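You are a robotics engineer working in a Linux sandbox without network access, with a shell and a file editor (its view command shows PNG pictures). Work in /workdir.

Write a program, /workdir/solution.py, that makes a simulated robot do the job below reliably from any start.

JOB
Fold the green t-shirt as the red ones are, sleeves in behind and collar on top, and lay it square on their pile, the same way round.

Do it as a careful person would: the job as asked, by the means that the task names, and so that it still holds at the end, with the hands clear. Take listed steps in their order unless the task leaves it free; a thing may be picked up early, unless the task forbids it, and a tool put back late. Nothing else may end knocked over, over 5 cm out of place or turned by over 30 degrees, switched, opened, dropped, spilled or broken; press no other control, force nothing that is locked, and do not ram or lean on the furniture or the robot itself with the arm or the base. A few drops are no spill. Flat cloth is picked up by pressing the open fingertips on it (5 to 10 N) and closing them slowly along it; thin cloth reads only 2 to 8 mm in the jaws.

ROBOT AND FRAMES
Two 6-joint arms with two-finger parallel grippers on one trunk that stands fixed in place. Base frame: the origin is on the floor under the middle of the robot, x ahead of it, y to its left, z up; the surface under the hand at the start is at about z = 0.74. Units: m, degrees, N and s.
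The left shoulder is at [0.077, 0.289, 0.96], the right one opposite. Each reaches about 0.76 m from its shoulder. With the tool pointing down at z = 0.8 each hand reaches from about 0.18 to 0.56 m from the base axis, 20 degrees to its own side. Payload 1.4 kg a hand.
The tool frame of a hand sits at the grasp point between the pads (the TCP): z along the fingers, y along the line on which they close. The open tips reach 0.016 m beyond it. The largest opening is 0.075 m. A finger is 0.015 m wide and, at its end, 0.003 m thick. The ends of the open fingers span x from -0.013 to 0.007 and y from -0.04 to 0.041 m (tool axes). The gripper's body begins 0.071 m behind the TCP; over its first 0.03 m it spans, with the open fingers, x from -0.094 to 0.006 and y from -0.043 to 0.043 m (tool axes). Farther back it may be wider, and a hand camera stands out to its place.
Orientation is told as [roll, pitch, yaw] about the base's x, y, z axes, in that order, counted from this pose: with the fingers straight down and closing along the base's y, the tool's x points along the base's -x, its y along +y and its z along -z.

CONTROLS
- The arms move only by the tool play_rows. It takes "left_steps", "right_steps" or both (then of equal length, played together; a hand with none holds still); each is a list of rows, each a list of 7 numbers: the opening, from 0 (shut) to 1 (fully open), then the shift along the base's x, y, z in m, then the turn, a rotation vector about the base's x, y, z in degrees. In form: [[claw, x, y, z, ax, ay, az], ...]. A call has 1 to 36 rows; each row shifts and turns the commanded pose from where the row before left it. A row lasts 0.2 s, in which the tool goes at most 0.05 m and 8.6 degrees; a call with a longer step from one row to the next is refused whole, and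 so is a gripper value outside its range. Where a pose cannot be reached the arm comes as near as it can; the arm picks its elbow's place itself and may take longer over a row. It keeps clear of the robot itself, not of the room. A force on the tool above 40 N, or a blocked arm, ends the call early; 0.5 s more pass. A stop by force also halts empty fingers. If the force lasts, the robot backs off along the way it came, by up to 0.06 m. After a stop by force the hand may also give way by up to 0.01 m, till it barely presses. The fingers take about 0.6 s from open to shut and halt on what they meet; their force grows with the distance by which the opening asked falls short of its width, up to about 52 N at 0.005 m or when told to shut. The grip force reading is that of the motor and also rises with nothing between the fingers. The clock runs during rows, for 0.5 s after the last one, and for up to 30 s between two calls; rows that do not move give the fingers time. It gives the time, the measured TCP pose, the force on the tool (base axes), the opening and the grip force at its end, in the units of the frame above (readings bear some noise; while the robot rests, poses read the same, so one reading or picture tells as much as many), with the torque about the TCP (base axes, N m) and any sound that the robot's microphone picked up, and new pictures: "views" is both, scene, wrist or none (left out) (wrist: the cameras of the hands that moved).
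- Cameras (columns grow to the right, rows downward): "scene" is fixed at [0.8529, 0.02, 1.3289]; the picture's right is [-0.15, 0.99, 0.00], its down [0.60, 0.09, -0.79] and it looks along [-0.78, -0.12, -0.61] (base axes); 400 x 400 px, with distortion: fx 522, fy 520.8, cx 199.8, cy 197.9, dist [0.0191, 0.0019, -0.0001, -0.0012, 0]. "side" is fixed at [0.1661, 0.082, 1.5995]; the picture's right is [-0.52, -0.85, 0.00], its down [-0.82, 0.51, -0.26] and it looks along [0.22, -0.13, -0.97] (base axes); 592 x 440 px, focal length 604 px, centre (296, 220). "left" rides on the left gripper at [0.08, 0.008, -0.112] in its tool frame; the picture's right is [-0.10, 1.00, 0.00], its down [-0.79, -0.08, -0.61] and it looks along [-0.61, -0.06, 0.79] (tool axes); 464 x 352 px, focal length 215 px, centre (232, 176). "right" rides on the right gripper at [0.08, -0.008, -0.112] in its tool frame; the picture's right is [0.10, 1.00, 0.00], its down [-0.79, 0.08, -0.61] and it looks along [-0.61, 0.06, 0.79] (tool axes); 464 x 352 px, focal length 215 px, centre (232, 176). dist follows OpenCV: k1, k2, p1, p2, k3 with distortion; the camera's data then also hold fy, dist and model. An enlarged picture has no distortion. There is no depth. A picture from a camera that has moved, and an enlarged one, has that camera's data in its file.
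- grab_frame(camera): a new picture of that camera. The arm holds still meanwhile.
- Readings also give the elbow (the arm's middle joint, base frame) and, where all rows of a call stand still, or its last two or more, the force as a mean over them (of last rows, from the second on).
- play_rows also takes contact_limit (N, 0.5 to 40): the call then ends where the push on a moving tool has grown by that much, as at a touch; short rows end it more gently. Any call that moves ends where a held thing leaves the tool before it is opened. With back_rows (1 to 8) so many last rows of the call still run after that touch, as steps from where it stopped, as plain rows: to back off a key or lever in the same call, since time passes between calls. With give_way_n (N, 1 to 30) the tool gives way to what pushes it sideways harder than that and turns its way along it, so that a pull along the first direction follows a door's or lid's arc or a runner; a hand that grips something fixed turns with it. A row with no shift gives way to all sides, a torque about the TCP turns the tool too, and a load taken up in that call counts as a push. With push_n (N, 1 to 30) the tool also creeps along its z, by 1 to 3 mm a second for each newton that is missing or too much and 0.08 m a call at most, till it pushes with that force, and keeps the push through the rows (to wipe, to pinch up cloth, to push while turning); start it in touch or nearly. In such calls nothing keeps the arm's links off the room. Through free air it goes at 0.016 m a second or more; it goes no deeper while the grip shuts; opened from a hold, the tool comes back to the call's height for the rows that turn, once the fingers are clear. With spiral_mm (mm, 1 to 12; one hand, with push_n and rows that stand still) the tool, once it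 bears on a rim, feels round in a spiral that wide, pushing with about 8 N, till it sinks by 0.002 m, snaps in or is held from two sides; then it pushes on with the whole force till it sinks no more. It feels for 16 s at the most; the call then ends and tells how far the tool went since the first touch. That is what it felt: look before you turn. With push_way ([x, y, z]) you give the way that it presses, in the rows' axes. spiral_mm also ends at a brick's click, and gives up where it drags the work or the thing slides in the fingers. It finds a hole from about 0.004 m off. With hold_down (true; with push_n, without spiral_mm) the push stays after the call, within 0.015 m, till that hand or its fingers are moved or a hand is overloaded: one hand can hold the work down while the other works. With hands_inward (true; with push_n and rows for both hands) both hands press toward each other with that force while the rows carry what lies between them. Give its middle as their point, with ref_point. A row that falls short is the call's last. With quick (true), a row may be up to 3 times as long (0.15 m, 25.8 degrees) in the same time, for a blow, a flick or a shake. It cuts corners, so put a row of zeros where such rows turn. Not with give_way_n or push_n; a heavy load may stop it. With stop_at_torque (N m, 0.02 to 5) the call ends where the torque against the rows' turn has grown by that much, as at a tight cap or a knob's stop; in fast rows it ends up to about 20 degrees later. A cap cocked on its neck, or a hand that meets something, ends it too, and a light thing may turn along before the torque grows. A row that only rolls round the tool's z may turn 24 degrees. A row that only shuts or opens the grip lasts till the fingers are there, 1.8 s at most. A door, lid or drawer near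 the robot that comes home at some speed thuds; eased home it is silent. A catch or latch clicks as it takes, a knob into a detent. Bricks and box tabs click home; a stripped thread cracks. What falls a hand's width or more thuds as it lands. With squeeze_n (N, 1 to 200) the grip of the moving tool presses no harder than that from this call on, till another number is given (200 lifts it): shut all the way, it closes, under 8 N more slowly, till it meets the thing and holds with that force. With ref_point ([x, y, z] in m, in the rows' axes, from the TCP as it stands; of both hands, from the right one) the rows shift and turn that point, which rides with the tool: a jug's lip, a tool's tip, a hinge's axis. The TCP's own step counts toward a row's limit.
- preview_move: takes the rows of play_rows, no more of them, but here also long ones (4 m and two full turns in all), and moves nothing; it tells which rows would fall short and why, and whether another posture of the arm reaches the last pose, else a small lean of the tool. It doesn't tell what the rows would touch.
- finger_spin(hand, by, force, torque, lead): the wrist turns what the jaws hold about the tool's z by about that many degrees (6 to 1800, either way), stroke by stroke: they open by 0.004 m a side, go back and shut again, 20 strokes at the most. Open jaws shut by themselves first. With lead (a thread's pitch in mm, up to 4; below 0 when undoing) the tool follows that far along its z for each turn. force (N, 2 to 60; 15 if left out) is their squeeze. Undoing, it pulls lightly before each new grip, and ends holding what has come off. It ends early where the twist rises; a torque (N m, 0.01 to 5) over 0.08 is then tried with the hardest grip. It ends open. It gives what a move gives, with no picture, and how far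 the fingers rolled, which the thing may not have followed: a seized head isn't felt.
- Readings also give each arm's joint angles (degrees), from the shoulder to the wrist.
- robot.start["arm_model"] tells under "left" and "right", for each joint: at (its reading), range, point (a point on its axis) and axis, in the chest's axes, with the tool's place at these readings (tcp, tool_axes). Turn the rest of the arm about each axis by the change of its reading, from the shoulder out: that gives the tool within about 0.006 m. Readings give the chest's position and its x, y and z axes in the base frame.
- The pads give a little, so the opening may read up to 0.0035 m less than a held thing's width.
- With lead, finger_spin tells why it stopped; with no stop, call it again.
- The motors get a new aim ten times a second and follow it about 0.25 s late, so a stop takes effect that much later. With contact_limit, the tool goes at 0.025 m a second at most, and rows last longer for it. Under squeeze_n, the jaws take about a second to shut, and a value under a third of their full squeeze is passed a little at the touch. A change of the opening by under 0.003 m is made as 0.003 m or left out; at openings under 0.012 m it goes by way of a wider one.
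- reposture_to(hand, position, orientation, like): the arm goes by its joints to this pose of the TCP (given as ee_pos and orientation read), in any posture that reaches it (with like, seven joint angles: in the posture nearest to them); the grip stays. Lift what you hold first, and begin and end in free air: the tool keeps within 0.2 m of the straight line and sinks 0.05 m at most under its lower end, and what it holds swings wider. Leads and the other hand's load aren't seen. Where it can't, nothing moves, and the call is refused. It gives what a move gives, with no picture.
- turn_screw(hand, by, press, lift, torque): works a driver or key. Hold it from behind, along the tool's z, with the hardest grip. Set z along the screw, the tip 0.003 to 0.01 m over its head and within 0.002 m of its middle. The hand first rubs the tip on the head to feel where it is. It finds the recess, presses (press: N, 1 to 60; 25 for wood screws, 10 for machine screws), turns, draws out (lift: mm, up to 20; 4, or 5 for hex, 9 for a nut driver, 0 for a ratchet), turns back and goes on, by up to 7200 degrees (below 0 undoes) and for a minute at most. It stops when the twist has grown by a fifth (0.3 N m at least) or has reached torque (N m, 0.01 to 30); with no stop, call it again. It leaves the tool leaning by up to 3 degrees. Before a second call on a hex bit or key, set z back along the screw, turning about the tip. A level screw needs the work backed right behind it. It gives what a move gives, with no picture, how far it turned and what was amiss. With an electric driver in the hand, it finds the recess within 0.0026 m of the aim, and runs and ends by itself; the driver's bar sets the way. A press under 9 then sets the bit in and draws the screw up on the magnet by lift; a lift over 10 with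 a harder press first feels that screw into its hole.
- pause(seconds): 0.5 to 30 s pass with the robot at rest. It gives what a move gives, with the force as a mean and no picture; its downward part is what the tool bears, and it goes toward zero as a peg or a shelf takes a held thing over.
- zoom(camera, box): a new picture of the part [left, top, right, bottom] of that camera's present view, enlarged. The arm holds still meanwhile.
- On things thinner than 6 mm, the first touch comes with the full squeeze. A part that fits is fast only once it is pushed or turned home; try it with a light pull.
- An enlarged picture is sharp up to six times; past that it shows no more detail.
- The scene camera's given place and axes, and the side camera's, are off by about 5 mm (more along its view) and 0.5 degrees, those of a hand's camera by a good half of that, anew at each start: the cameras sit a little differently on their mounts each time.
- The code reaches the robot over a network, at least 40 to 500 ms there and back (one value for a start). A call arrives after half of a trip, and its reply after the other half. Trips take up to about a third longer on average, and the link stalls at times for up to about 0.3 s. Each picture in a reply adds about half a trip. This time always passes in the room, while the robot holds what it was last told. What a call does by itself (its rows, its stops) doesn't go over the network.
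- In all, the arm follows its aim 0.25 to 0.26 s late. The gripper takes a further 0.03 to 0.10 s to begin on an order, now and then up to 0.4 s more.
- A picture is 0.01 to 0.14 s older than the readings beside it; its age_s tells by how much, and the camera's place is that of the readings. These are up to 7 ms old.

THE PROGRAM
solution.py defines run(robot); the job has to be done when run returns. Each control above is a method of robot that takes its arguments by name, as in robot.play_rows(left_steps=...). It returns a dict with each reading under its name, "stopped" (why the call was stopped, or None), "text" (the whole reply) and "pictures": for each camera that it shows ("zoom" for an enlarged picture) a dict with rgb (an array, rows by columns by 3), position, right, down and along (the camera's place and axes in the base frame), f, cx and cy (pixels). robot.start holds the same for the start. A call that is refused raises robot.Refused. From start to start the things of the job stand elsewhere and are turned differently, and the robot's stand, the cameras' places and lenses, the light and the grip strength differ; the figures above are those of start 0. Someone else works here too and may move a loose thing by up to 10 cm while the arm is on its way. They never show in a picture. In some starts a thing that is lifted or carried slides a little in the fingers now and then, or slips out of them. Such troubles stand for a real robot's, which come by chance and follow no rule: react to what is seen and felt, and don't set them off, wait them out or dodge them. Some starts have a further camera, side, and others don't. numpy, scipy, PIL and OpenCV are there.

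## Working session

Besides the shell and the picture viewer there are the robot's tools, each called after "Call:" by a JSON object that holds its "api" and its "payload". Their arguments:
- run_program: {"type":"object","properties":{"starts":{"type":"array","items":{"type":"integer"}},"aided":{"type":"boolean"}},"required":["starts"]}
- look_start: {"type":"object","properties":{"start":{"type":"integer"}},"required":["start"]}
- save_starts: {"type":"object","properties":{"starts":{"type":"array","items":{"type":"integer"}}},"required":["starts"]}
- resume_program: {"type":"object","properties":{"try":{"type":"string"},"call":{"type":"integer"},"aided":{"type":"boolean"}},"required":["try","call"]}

Start 0 reads:
time: 0.0
left_ee_pos: [0.3143, 0.1117, 0.9764]
left_orientation: [-0.5, -0.2, 0.0]
left_ft_force: [-0.1, 0.4, 0.1]
left_wrist_torque: [-0.02, -0.04, 0.01]
left_gripper_width: 0.075
left_gripper_force: 0.0
left_joint angles: [32.1, 17.4, 0.0, 85.2, 76.9, 89.7, 32.1]
left_elbow: [0.1439, 0.247, 1.2121]
right_ee_pos: [0.3059, -0.1354, 1.0041]
right_orientation: [0.0, -0.3, 0.3]
right_ft_force: [0.2, -0.7, -0.5]
right_wrist_torque: [-0.03, -0.02, -0.02]
right_gripper_width: 0.075
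right_gripper_force: 0.0
right_joint angles: [29.7, 13.5, 0.0, 84.0, 82.3, 90.2, 29.5]
right_elbow: [0.1311, -0.2601, 1.217]
chest position: [0.0001, 0.0001, 0.9599]
chest axes: [[1.0, 0.0004, 0.0], [-0.0004, 1.0, 0.0], [0.0, 0.0, 1.0]]
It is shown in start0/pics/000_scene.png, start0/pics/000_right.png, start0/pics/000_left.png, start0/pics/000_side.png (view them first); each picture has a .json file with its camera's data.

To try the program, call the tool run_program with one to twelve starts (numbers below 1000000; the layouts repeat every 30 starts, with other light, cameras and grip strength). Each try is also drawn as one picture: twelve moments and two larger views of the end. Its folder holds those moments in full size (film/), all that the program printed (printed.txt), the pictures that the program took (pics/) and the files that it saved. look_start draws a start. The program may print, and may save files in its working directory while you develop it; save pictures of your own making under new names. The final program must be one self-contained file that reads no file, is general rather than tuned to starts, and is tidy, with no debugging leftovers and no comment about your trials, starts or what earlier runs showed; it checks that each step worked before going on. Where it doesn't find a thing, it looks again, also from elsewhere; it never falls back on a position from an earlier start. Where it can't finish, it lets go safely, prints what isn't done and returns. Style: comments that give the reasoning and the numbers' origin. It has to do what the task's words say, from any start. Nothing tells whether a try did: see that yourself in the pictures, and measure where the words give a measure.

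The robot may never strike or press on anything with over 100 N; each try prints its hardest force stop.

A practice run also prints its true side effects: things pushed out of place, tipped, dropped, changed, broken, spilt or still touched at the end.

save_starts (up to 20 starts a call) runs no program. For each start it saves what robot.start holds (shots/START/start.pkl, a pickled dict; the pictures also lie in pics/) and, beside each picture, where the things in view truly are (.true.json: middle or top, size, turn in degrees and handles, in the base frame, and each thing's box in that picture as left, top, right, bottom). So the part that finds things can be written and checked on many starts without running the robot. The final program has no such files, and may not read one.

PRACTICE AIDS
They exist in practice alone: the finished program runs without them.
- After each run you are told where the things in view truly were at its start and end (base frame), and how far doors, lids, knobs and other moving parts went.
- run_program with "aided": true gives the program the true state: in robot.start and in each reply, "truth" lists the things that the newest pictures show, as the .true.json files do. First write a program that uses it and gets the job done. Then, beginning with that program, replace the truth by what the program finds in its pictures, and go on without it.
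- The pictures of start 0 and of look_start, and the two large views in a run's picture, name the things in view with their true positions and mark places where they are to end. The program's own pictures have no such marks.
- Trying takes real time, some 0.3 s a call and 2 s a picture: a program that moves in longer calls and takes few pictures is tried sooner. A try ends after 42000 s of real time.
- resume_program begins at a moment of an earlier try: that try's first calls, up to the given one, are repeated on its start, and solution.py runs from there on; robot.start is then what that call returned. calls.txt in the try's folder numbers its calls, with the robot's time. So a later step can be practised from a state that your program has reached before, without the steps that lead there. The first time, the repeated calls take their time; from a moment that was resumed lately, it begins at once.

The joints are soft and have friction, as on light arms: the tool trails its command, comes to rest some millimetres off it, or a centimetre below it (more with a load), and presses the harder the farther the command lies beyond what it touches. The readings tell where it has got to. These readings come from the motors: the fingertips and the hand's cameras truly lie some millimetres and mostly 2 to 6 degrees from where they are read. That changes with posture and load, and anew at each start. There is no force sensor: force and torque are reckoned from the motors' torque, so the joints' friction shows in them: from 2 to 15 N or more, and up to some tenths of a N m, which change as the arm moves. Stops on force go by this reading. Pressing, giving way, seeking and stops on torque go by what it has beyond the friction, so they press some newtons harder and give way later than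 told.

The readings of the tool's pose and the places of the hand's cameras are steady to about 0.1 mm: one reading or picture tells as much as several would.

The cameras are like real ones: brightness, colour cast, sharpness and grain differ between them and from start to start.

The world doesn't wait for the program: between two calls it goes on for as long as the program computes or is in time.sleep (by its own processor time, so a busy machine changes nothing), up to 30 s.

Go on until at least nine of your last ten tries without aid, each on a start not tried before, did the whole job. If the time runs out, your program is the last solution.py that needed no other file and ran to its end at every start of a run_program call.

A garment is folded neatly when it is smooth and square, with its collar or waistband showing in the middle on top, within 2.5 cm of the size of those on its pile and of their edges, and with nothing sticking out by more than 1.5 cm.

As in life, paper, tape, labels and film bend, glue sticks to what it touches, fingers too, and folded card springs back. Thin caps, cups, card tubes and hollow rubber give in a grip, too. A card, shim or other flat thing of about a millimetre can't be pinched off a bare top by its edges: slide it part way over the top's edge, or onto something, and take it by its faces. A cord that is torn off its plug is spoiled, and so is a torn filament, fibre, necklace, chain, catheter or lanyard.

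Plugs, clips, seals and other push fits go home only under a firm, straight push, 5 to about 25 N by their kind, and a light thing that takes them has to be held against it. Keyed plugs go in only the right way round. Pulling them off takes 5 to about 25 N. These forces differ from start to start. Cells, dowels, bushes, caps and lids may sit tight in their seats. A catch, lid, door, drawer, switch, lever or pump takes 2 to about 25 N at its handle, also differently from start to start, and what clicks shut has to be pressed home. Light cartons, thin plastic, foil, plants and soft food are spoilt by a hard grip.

```bash
cd /workdir; ls -laR . | head -60; cat start0/pics/*.json; nproc; free -g; python3 -c "import numpy, scipy, cv2, PIL; print(numpy.__version__, scipy.__version__, cv2.__version__, PIL.__version__)"; python3 --version; pip list 2>/dev/null
```

```text
.:
total 16
drwxr-xr-x  4 agent agent 4096 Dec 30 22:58 .
drwxr-xr-x 22 root  root  4096 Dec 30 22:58 ..
drwxr-xr-x  2 agent agent 4096 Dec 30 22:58 pics
drwxr-xr-x  3 agent agent 4096 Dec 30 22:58 start0

./pics:
total 8
drwxr-xr-x 2 agent agent 4096 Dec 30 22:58 .
drwxr-xr-x 4 agent agent 4096 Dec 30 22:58 ..

./start0:
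total 12
drwxr-xr-x 3 agent agent 4096 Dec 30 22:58 .
drwxr-xr-x 4 agent agent 4096 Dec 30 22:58 ..
drwxr-xr-x 2 agent agent 4096 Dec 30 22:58 pics

./start0/pics:
total 920
drwxr-xr-x 2 agent agent   4096 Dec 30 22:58 .
drwxr-xr-x 3 agent agent   4096 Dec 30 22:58 ..
-rw-r--r-- 1 agent agent    198 Jan  1  1970 000_left.json
-rw-r--r-- 1 agent agent 200063 Jan  1  1970 000_left.png
-rw-r--r-- 1 agent agent    200 Jan  1  1970 000_right.json
-rw-r--r-- 1 agent agent 190392 Jan  1  1970 000_right.png
-rw-r--r-- 1 agent agent    275 Jan  1  1970 000_scene.json
-rw-r--r-- 1 agent agent 189973 Jan  1  1970 000_scene.png
-rw-r--r-- 1 agent agent    197 Jan  1  1970 000_side.json
-rw-r--r-- 1 agent agent 329038 Jan  1  1970 000_side.png
{"position": [0.2344, 0.1207, 1.0878], "right": [0.097, 0.9952, -0.0093], "down": [0.784, -0.0707, 0.6167], "along": [0.6131, -0.0671, -0.7871], "f": 214.6, "cx": 232.0, "cy": 176.0, "age_s": 0.046}{"position": [0.2243, -0.1431, 1.1158], "right": [-0.1031, 0.9947, -0.0018], "down": [0.7828, 0.0823, 0.6169], "along": [0.6138, 0.0622, -0.7871], "f": 214.6, "cx": 232.0, "cy": 176.0, "age_s": 0.039}{"position": [0.8529, 0.02, 1.3289], "right": [-0.1457, 0.9893, 0.0], "down": [0.6029, 0.0888, -0.7928], "along": [-0.7844, -0.1155, -0.6094], "f": 522.0, "cx": 199.8, "cy": 197.9, "fy": 520.8, "dist": [0.0191, 0.0019, -0.0001, -0.0012, 0], "model": "radial", "age_s": 0.043}{"position": [0.1661, 0.082, 1.5995], "right": [-0.5239, -0.8518, 0.0], "down": [-0.8233, 0.5064, -0.2563], "along": [0.2183, -0.1343, -0.9666], "f": 604.4, "cx": 296.0, "cy": 220.0, "age_s": 0.03}2
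               total        used        free      shared  buff/cache   available
Mem:               3           0           3           0           0           3
Swap:              0           0           0
2.3.5 1.16.1 4.12.0 12.3.0
Python 3.13.15
```

View /workdir/start0/pics/000_scene.png

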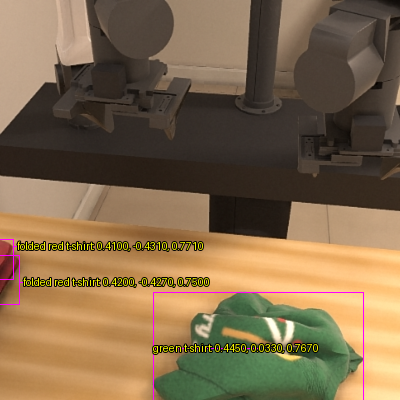

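View /workdir/start0/pics/000_side.png

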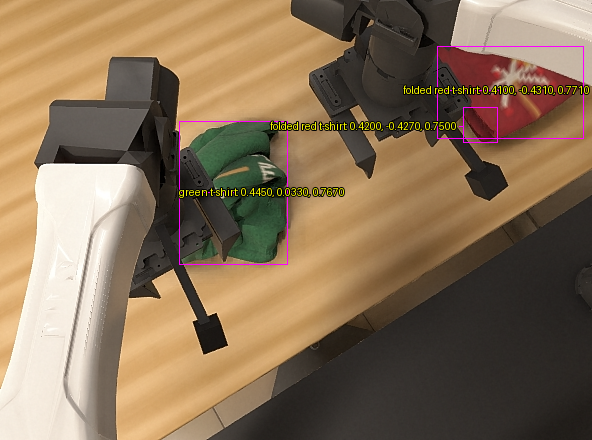

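View /workdir/start0/pics/000_left.png

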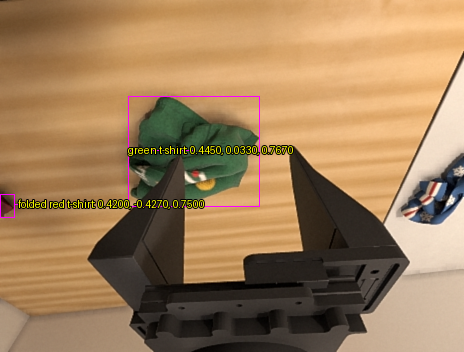

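View /workdir/start0/pics/000_right.png

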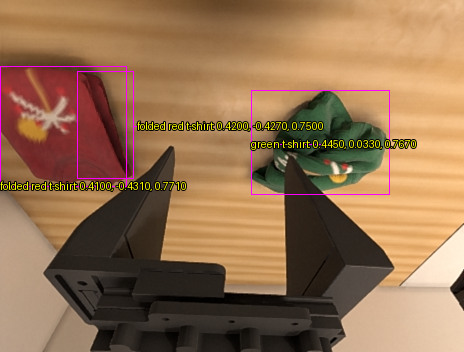

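Call:
{"api": "save_starts", "payload": {"starts": [0,1,2,3,4,5,6,7,8,9,10,11,12,13,14,15,16,17,18,19]}}

```text
shots/0: start.pkl, pics/000_scene.true.json, pics/000_right.true.json, pics/000_left.true.json, pics/000_side.true.json
shots/1: start.pkl, pics/000_scene.true.json, pics/000_right.true.json, pics/000_left.true.json, pics/000_side.true.json
shots/2: start.pkl, pics/000_scene.true.json, pics/000_right.true.json, pics/000_left.true.json, pics/000_side.true.json
shots/3: start.pkl, pics/000_scene.true.json, pics/000_right.true.json, pics/000_left.true.json, pics/000_side.true.json
shots/4: start.pkl, pics/000_scene.true.json, pics/000_right.true.json, pics/000_left.true.json, pics/000_side.true.json
shots/5: start.pkl, pics/000_scene.true.json, pics/000_right.true.json, pics/000_left.true.json, pics/000_side.true.json
shots/6: start.pkl, pics/000_scene.true.json, pics/000_right.true.json, pics/000_left.true.json, pics/000_side.true.json
shots/7: start.pkl, pics/000_scene.true.json, pics/000_right.true.json, pics/000_left.true.json, pics/000_side.true.json
shots/8: start.pkl, pics/000_scene.true.json, pics/000_right.true.json, pics/000_left.true.json, pics/000_side.true.json
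shots/9: start.pkl, pics/000_scene.true.json, pics/000_right.true.json, pics/000_left.true.json, pics/000_side.true.json
shots/10: start.pkl, pics/000_scene.true.json, pics/000_right.true.json, pics/000_left.true.json, pics/000_side.true.json
shots/11: start.pkl, pics/000_scene.true.json, pics/000_right.true.json, pics/000_left.true.json, pics/000_side.true.json
shots/12: start.pkl, pics/000_scene.true.json, pics/000_right.true.json, pics/000_left.true.json, pics/000_side.true.json
shots/13: start.pkl, pics/000_scene.true.json, pics/000_right.true.json, pics/000_left.true.json, pics/000_side.true.json
shots/14: start.pkl, pics/000_scene.true.json, pics/000_right.true.json, pics/000_left.true.json, pics/000_side.true.json
shots/15: start.pkl, pics/000_scene.true.json, pics/000_right.true.json, pics/000_left.true.json, pics/000_side.true.json
shots/16: start.pkl, pics/000_scene.true.json, pics/000_right.true.json, pics/000_left.true.json, pics/000_side.true.json
shots/17: start.pkl, pics/000_scene.true.json, pics/000_right.true.json, pics/000_left.true.json, pics/000_side.true.json
shots/18: start.pkl, pics/000_scene.true.json, pics/000_right.true.json, pics/000_left.true.json, pics/000_side.true.json
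shots/19: start.pkl, pics/000_scene.true.json, pics/000_right.true.json, pics/000_left.true.json, pics/000_side.true.json
```

Call:
{"api": "look_start", "payload": {"start": 1}}

```text
time: 0.0
left_ee_pos: [0.3154, 0.1153, 0.9761]
left_orientation: [-0.1, -0.6, 0.0]
left_ft_force: [-0.3, 0.8, 1.2]
left_wrist_torque: [-0.01, -0.01, 0.02]
left_gripper_width: 0.075
left_gripper_force: 0.0
left_joint angles: [31.8, 17.1, 0.0, 85.7, 76.7, 90.2, 31.8]
left_elbow: [0.143, 0.249, 1.2121]
right_ee_pos: [0.3409, -0.2001, 0.9757]
right_orientation: [0.4, -0.2, -0.1]
right_ft_force: [0.2, -0.1, 0.1]
right_wrist_torque: [0.0, 0.03, 0.01]
right_gripper_width: 0.075
right_gripper_force: 0.1
right_joint angles: [16.9, 14.5, 0.0, 89.1, 76.0, 89.7, 17.0]
right_elbow: [0.1418, -0.2752, 1.216]
chest position: [-0.0001, -0.0002, 0.9599]
chest axes: [[1.0, 0.0, 0.0], [0.0, 1.0, 0.0], [0.0, 0.0, 1.0]]
pictures: runs/002_start1/pics/000_scene.png, runs/002_start1/pics/000_right.png, runs/002_start1/pics/000_left.png, runs/002_start1/pics/000_side.png
```

Call:
{"api": "save_starts", "payload": {"starts": [20,21,22,23,24,25,26,27,28,29,30,31,32,33]}}

```text
shots/20: start.pkl, pics/000_scene.true.json, pics/000_right.true.json, pics/000_left.true.json, pics/000_side.true.json
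shots/21: start.pkl, pics/000_scene.true.json, pics/000_right.true.json, pics/000_left.true.json, pics/000_side.true.json
shots/22: start.pkl, pics/000_scene.true.json, pics/000_right.true.json, pics/000_left.true.json, pics/000_side.true.json
shots/23: start.pkl, pics/000_scene.true.json, pics/000_right.true.json, pics/000_left.true.json, pics/000_side.true.json
shots/24: start.pkl, pics/000_scene.true.json, pics/000_right.true.json, pics/000_left.true.json, pics/000_side.true.json
shots/25: start.pkl, pics/000_scene.true.json, pics/000_right.true.json, pics/000_left.true.json, pics/000_side.true.json
shots/26: start.pkl, pics/000_scene.true.json, pics/000_right.true.json, pics/000_left.true.json, pics/000_side.true.json
shots/27: start.pkl, pics/000_scene.true.json, pics/000_right.true.json, pics/000_left.true.json, pics/000_side.true.json
shots/28: start.pkl, pics/000_scene.true.json, pics/000_right.true.json, pics/000_left.true.json, pics/000_side.true.json
shots/29: start.pkl, pics/000_scene.true.json, pics/000_right.true.json, pics/000_left.true.json, pics/000_side.true.json
shots/30: start.pkl, pics/000_scene.true.json, pics/000_right.true.json, pics/000_left.true.json, pics/000_side.true.json
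shots/31: start.pkl, pics/000_scene.true.json, pics/000_right.true.json, pics/000_left.true.json, pics/000_side.true.json
shots/32: start.pkl, pics/000_scene.true.json, pics/000_right.true.json, pics/000_left.true.json, pics/000_side.true.json
shots/33: start.pkl, pics/000_scene.true.json, pics/000_right.true.json, pics/000_left.true.json, pics/000_side.true.json
```

View /workdir/v/side.jpg

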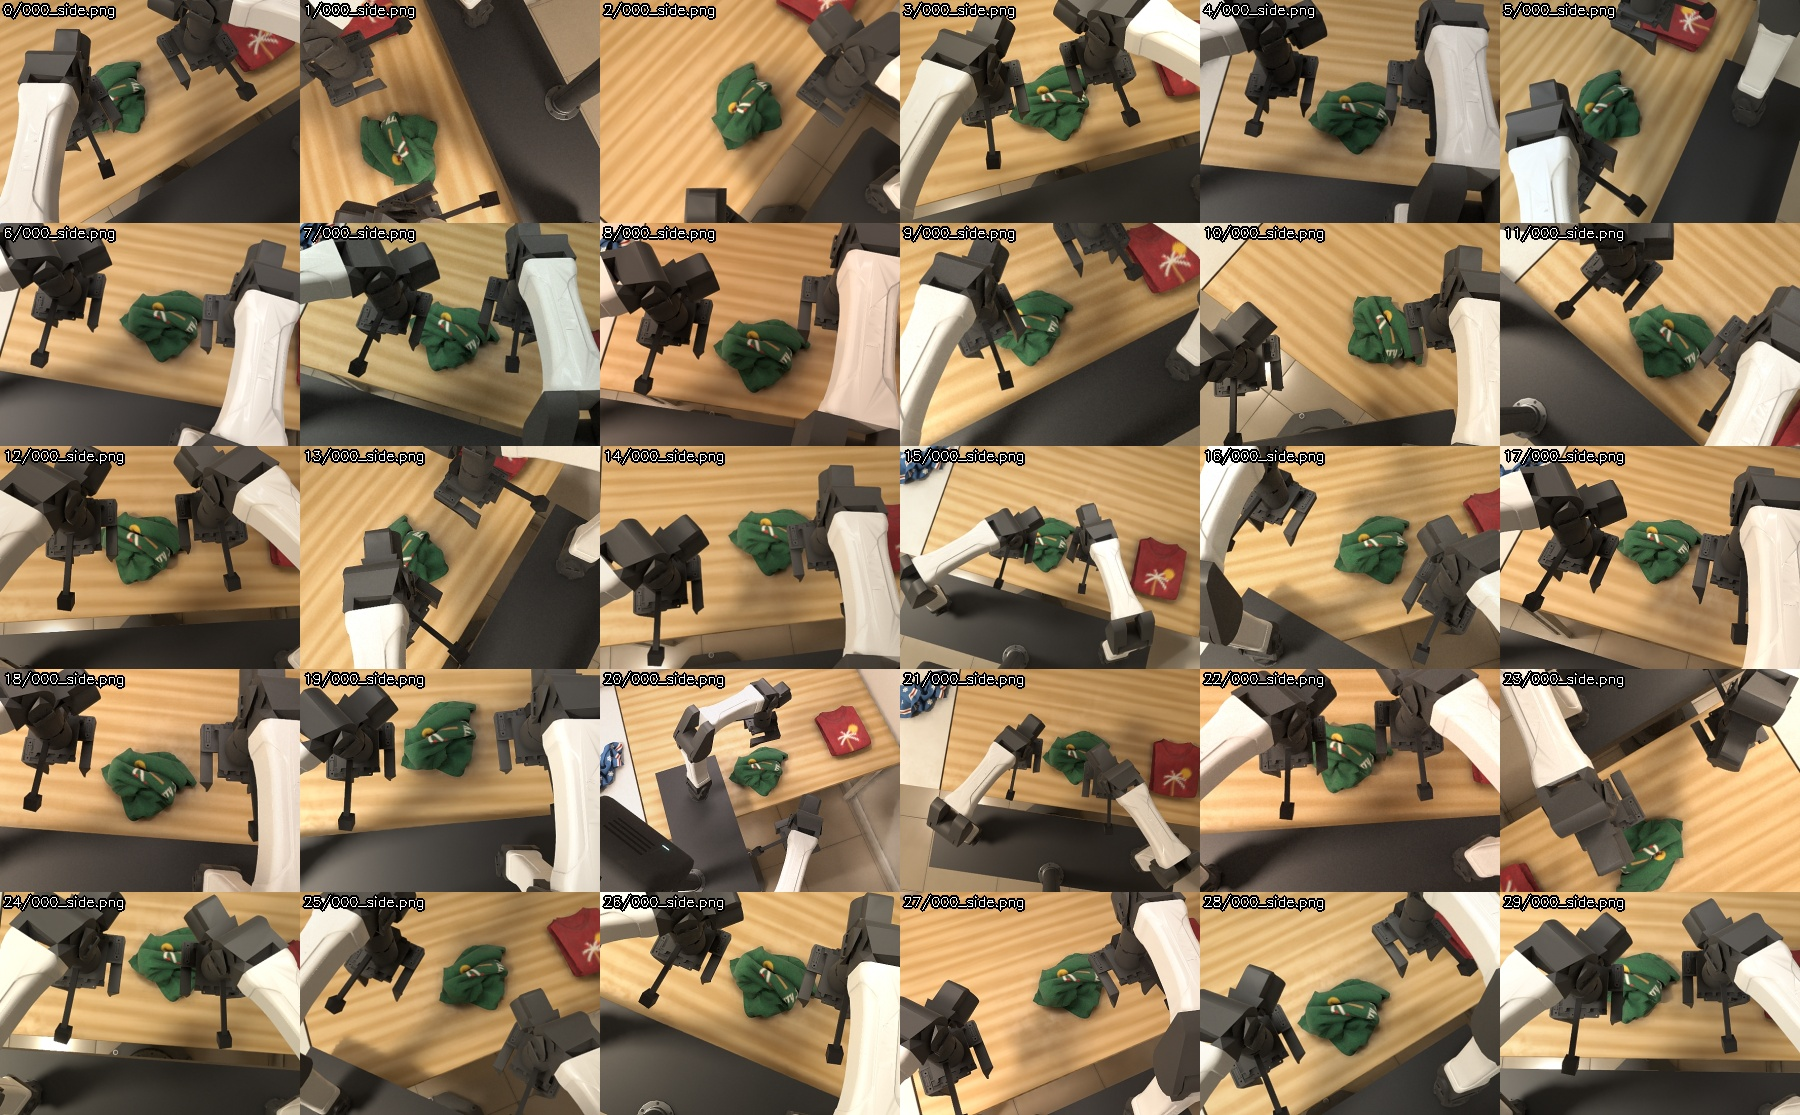

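View /workdir/v/scene.jpg

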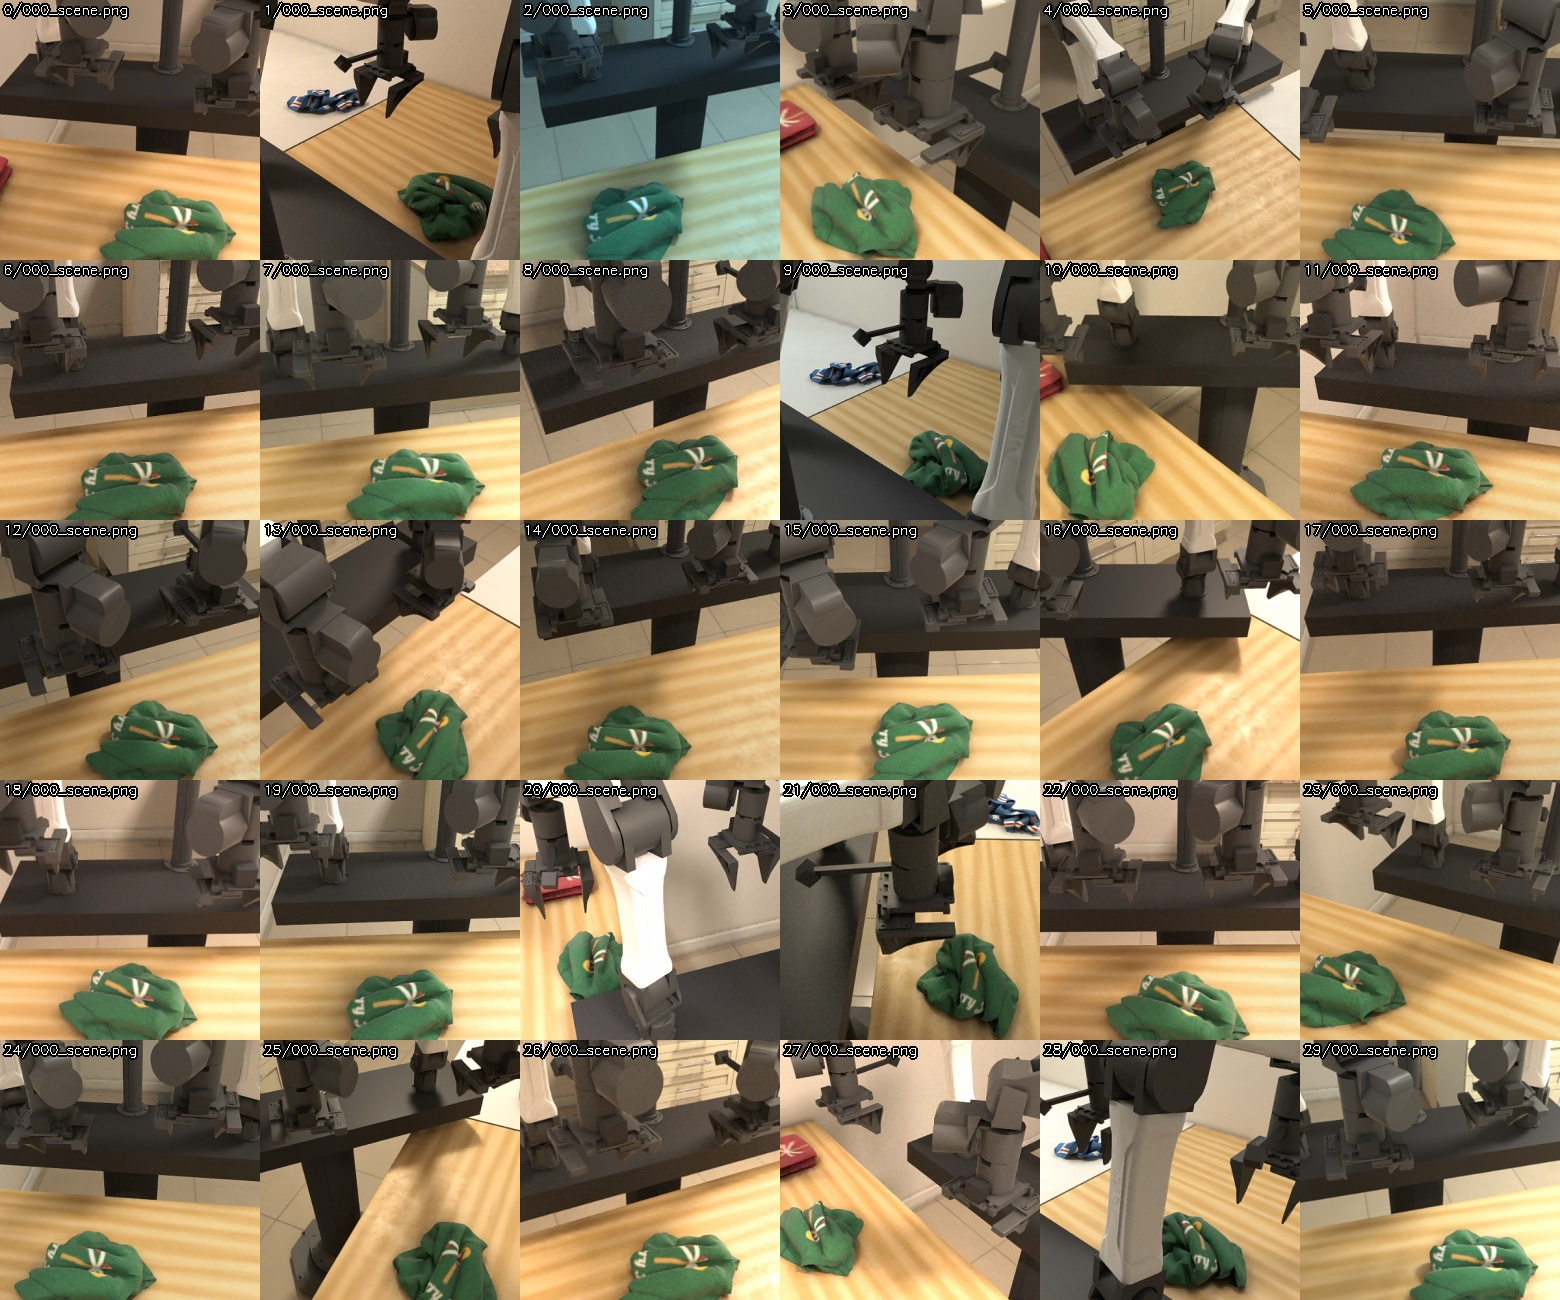

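```bash
cd /workdir; cat > solution.py <<'E'
import numpy as np, time, pickle
from scipy.spatial.transform import Rotation as Rot
def run(robot):
    t0=time.time()
    print(dir(robot))
    r=robot.start
    def rows(d,rv,n,g=1.0):
        return [[g,*(np.array(d)/n),*(np.array(rv)/n)]]*n
    L=np.array(r['left_ee_pos']);R=np.array(r['right_ee_pos'])
    # look straight down: pitch the tool by 37 deg
    r=robot.play_rows(left_steps=rows(np.array([0.36,0.06,0.93])-L,[0,37,0],8),right_steps=rows(np.array([0.33,-0.42,0.95])-R,[0,37,0],8),views='both')
    print(r['text']); print(time.time()-t0)
    print({k:v for k,v in r.items() if k not in('pictures','text')})
    for c,p in r['pictures'].items(): print(c,{a:(b if a!='rgb' else b.shape) for a,b in p.items()})
    z=robot.zoom(camera='left',box=[130,60,370,260]); print(z['text'],time.time()-t0)
    for c,p in z['pictures'].items(): print(c,{a:(b if a!='rgb' else b.shape) for a,b in p.items()})
    z=robot.zoom(camera='right',box=[100,20,360,260]); print(z['text'],time.time()-t0)
    z=robot.grab_frame(camera='side'); print(z['text'],time.time()-t0)
    print(robot.preview_move(left_steps=[[1,0,0,0.4,0,0,0]])['text'])
    print(robot.preview_move(left_steps=[[1,0.4,0,0,0,0,0]]))
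E
```

```text
(no output)
```

Call:
{"api": "run_program", "payload": {"starts": [0], "aided": true}}

```text
start 0: the program ran to its end; ended at 2 s after 6 calls; force stops 0; side effects: none; picture: runs/004_start0/film.png
truly, at the start (base frame, m): green t-shirt middle [0.445, 0.033, 0.767], its own corners (two of the hem, then the upper outer ends) [[0.434, 0.119, 0.742], [0.435, 0.077, 0.742], [0.497, -0.016, 0.741], [0.393, 0.094, 0.751]], the middle of its top edge [0.438, 0.127, 0.743], 24% lying open; folded red t-shirt middle [0.41, -0.431, 0.771], turned -89.0 degrees; folded red t-shirt middle [0.42, -0.427, 0.75], turned -91.0 degrees
truly, at the end (base frame, m): green t-shirt middle [0.445, 0.033, 0.767], its own corners (two of the hem, then the upper outer ends) [[0.434, 0.119, 0.742], [0.435, 0.077, 0.742], [0.497, -0.016, 0.741], [0.393, 0.094, 0.751]], the middle of its top edge [0.438, 0.127, 0.743], 24% lying open; folded red t-shirt middle [0.41, -0.431, 0.771], turned -89.0 degrees; folded red t-shirt middle [0.42, -0.427, 0.75], turned -91.0 degrees
cene {'position': array([0.8529, 0.02  , 1.3289]), 'right': array([-0.1457,  0.9893,  0.    ]), 'down': array([ 0.6029,  0.0888, -0.7928]), 'along': array([-0.7844, -0.1155, -0.6094]), 'f': 522.0, 'cx': 199.8, 'cy': 197.9, 'fy': 520.8, 'dist': array([ 0.0191,  0.0019, -0.0001, -0.0012,  0.    ]), 'model': 'radial', 'age_s': 0.03, 'rgb': (400, 400, 3)}
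right {'position': array([ 0.2598, -0.25  ,  1.1075]), 'right': array([-0.0969,  0.9951,  0.0196]), 'down': array([0.8999, 0.0791, 0.4288]), 'along': array([ 0.4251,  0.0593, -0.9032]), 'f': 214.6, 'cx': 232.0, 'cy': 176.0, 'age_s': 0.026, 'rgb': (352, 464, 3)}
left {'position': array([0.279 , 0.1007, 1.0805]), 'right': array([ 0.0952,  0.9946, -0.0417]), 'down': array([ 0.8905, -0.0665,  0.4501]), 'along': array([ 0.4449, -0.08  , -0.892 ]), 'f': 214.6, 'cx': 232.0, 'cy': 176.0, 'age_s': 0.033, 'rgb': (352, 464, 3)}
1.76 times; it has an f, cx and cy of its own 4.940147399902344
zoom {'position': array([0.279 , 0.1007, 1.0805]), 'right': array([ 0.0952,  0.9946, -0.0416]), 'down': array([ 0.8905, -0.0664,  0.4502]), 'along': array([ 0.445 , -0.0799, -0.892 ]), 'f': 377.7, 'cx': 200.3, 'cy': 204.2, 'age_s': 0.039, 'rgb': (352, 464, 3)}
1.47 times; it has an f, cx and cy of its own 5.596000909805298
taken 6.4909632205963135
left hand would fall short: row 1 (row 1: joint 4 at its end (1 is at the shoulder); short by 0.399 m and 0.0 degrees; no clear posture reaches the last pose from here)
{'stopped': None, 'text': 'left hand would fall short: row 1 (row 1: joint 4 at its end (1 is at the shoulder); short by 0.396 m and 0.0 degrees; no clear posture reaches the last pose from here)', 'left hand would fall short': 'row 1 (row 1: joint 4 at its end (1 is at the shoulder); short by 0.396 m and 0.0 degrees; no clear posture reaches the last pose from here)', 'truth': [{'name': 'green t-shirt', 'centre': [0.445, 0.033, 0.767], 'corners': [[0.327, 0.019, 0.742], [0.502, -0.09, 0.758], [0.547, 0.026, 0.746], [0.416, 0.17, 0.742]], 'top_z': 0.816, 'own_corners': [[0.434, 0.119, 0.742], [0.435, 0.077, 0.742], [0.497, -0.016, 0.741], [0.393, 0.094, 0.751]], 'lies_open': 0.24, 'neck':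 [0.438, 0.127, 0.743]}, {'name': 'folded red t-shirt', 'centre': [0.41, -0.431, 0.771], 'size': [0.189, 0.229, 0.021], 'yaw': -89.0, 'tilt': 0, 'foot_top_z': [0.761, 0.782]}, {'name': 'folded red t-shirt', 'centre': [0.42, -0.427, 0.75], 'size': [0.189, 0.229, 0.021], 'yaw': -91.0, 'tilt': 0, 'foot_top_z': [0.738, 0.762]}], 'pictures': {}}
```

```bash
cd /workdir; ls -R runs | tail -50
```

```text
000_right.json
000_right.png
000_scene.json
000_scene.png
000_side.json
000_side.png

runs/004_start0:
calls.txt
film
film.png
pics
printed.txt
solution.py

runs/004_start0/film:
00_0s.png
01_0s.png
02_0s.png
03_1s.png
04_1s.png
05_1s.png
06_1s.png
07_1s.png
08_1s.png
09_2s.png
10_2s.png
11_2s.png

runs/004_start0/pics:
000_left.json
000_left.png
000_right.json
000_right.png
000_scene.json
000_scene.png
000_side.json
000_side.png
001_left.json
001_left.png
001_right.json
001_right.png
001_scene.json
001_scene.png
002_zoom.json
002_zoom.png
003_zoom.json
003_zoom.png
004_side.json
004_side.png
```

```bash
cd /workdir; cut -c1-1200 runs/004_start0/printed.txt; cat runs/004_start0/calls.txt | cut -c1-300; python3 tools/sheet.py v/a.jpg 2 700 runs/004_start0/pics/001_left.png runs/004_start0/pics/001_right.png runs/004_start0/pics/002_zoom.png runs/004_start0/pics/003_zoom.png
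```

```text
['Refused', '__class__', '__copy__', '__deepcopy__', '__delattr__', '__dict__', '__dir__', '__doc__', '__eq__', '__firstlineno__', '__format__', '__ge__', '__getattr__', '__getattribute__', '__getstate__', '__gt__', '__hash__', '__init__', '__init_subclass__', '__le__', '__lt__', '__module__', '__ne__', '__new__', '__reduce__', '__reduce_ex__', '__repr__', '__setattr__', '__sizeof__', '__static_attributes__', '__str__', '__subclasshook__', '__weakref__', '_answer', '_n', 'start']
time: 1.4
left_ee_pos: [0.3352, 0.09, 0.9554]
left_orientation: [-1.3, 11.2, -0.3]
left_ft_force: [-1.8, 0.8, -0.3]
left_wrist_torque: [-0.05, -0.17, 0.01]
left_gripper_width: 0.075
left_gripper_force: 0.0
left_joint angles: [30.5, 33.7, 0.0, 69.3, 86.1, 83.2, 29.8]
left_elbow: [0.2031, 0.215, 1.1802]
left hand out of reach, approached as far as the arm can: row 4 (row 4: joint 4 at its end (1 is at the shoulder); short by 0.009 m and 4.0 degrees)
right_ee_pos: [0.3147, -0.2427, 0.9805]
right_orientation: [0.0, 12.5, 0.0]
right_ft_force: [-1.4, 0.3, 0.0]
right_wrist_torque: [0.02, -0.03, -0.02]
right_gripper_width: 0.075
right_gripper_force: 0.1
right_joint angles: [9.8, 18.1, 0.0, 86.9, 87.3, 87.9, 9.5]
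right_elbow: [0.1601, -0.2829, 1.211]
right hand out of reach, approached as far as the arm can: row 4 (row 4: joint 4 at its end (1 is at the shoulder); short by 0.035 m and 5.0 degrees)
left joints allow a turn about the tool's z of: [10.0, -90.0]
right joints allow a turn about the tool's z of: [110.0, -130.0]
chest position: [0.0001, 0.0001, 0.9599]
chest axes: [[1.0, 0.0, 0.0], [0.0, 1.0, 0.0], [0.0, 0.0, 1.0]]
4.050046443939209
{'stopped': None, 'time': 1.4, 'left_ee_pos': [0.3352, 0.09, 0.9554], 'left_orientation': [-1.3, 11.2, -0.3], 'left_ft_force': [-1.8, 0.8, -0.3], 'left_wrist_torque': [-0.05, -0.17, 0.01], 'left_gripper_width': 0.075, 'left_gripper_force': 0.0, 'left_joint angles': [30.5, 33.7, 0.0, 69.3, 86.1, 83.2, 29.8], 'left_elbow': [0.2031, 0.215, 1.1802], 'left hand out of reach, approached as far as the arm can': 'row 4 (row 4: joint 4 at its end (1 is at the shoulder); short by 0.009 m and 4.0 degrees)', 'right_ee_pos': [0.3147, -0.2427, 0.9805], 'right_orientation': [0.0, 12.5, 0.0], 'right_ft_force': [-1.4, 0.3, 0.0], 'right_wrist_torque': [0.02, -0.03, -0.02], 'right_gripper_width': 0.075, 'right_gripper_force': 0.1, 'right_joint angles': [9.8, 18.1, 0.0, 86.9, 87.3, 87.9, 9.5], 'right_elbow': [0.1601, -0.2829, 1.211], 'right hand out of reach, approached as far as the arm can': 'row 4 (row 4: joint 4 at its end (1 is at the shoulder); short by 0.035 m and 5.0 degrees)', "left joints allow a turn about the tool's z of": [10.0, -90.0], "right joints allow a turn about the tool's z of": [110.0, -130.0], 'chest position': [0.0001, 0.0001, 0.9599], 'chest axes': [[1.0, 0.0, 0.0], [0.0, 1.0,
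scene {'position': array([0.8529, 0.02  , 1.3289]), 'right': array([-0.1457,  0.9893,  0.    ]), 'down': array([ 0.6029,  0.0888, -0.7928]), 'along': array([-0.7844, -0.1155, -0.6094]), 'f': 522.0, 'cx': 199.8, 'cy': 197.9, 'fy': 520.8, 'dist': array([ 0.0191,  0.0019, -0.0001, -0.0012,  0.    ]), 'model': 'radial', 'age_s': 0.03, 'rgb': (400, 400, 3)}
right {'position': array([ 0.2598, -0.25  ,  1.1075]), 'right': array([-0.0969,  0.9951,  0.0196]), 'down': array([0.8999, 0.0791, 0.4288]), 'along': array([ 0.4251,  0.0593, -0.9032]), 'f': 214.6, 'cx': 232.0, 'cy': 176.0, 'age_s': 0.026, 'rgb': (352, 464, 3)}
left {'position': array([0.279 , 0.1007, 1.0805]), 'right': array([ 0.0952,  0.9946, -0.0417]), 'down': array([ 0.8905, -0.0665,  0.4501]), 'along': array([ 0.4449, -0.08  , -0.892 ]), 'f': 214.6, 'cx': 232.0, 'cy': 176.0, 'age_s': 0.033, 'rgb': (352, 464, 3)}
1.76 times; it has an f, cx and cy of its own 4.940147399902344
zoom {'position': array([0.279 , 0.1007, 1.0805]), 'right': array([ 0.0952,  0.9946, -0.0416]), 'down': array([ 0.8905, -0.0664,  0.4502]), 'along': array([ 0.445 , -0.0799, -0.892 ]), 'f': 377.7, 'cx': 200.3, 'cy': 204.2, 'age_s': 0.039, 'rgb': (352, 464, 3)}
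1.47 times; it has an f, cx and cy of its own 5.596000909805298
taken 6.4909632205963135
left hand would fall short: row 1 (row 1: joint 4 at its end (1 is at the shoulder); short by 0.399 m and 0.0 degrees; no clear posture reaches the last pose from here)
{'stopped': None, 'text': 'left hand would fall short: row 1 (row 1: joint 4 at its end (1 is at the shoulder); short by 0.396 m and 0.0 degrees; no clear posture reaches the last pose from here)', 'left hand would fall short': 'row 1 (row 1: joint 4 at its end (1 is at the shoulder); short by 0.396 m and 0.0 degrees; no clear posture reaches the last pose from here)', 'truth': [{'name': 'green t-shirt', 'centre': [0.445, 0.033, 0.767], 'corners': [[0.327, 0.019, 0.742], [0.502, -0.09, 0.758], [0.547, 0.026, 0.746], [0.416, 0.17, 0.742]], 'top_z': 0.816, 'own_corners': [[0.434, 0.119, 0.742], [0.435, 0.077, 0.742], [0.497, -0.016, 0.741], [0.393, 0.094, 0.751]], 'lies_open': 0.24, 'neck': [0.438, 0.127, 0.743]}, {'name': 'folded red t-shirt', 'centre': [0.41, -0.431, 0.771], 'size': [0.189, 0.229, 0.021], 'yaw': -89.0, 'tilt': 0, 'foot_top_z': [0.761, 0.782]}, {'name': 'folded red t-shirt', 'centre': [0.42, -0.427, 0.75], 'size': [0.189, 0.229, 0.021], 'yaw': -91.0, 'tilt': 0, 'foot_top_z': [0.738, 0.762]}], 'pictures': {}}
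1 1.4 s play_rows
2 1.6 s zoom
3 1.8 s zoom
4 1.9 s grab_frame
5 2.1 s preview_move
6 2.2 s preview_move
```

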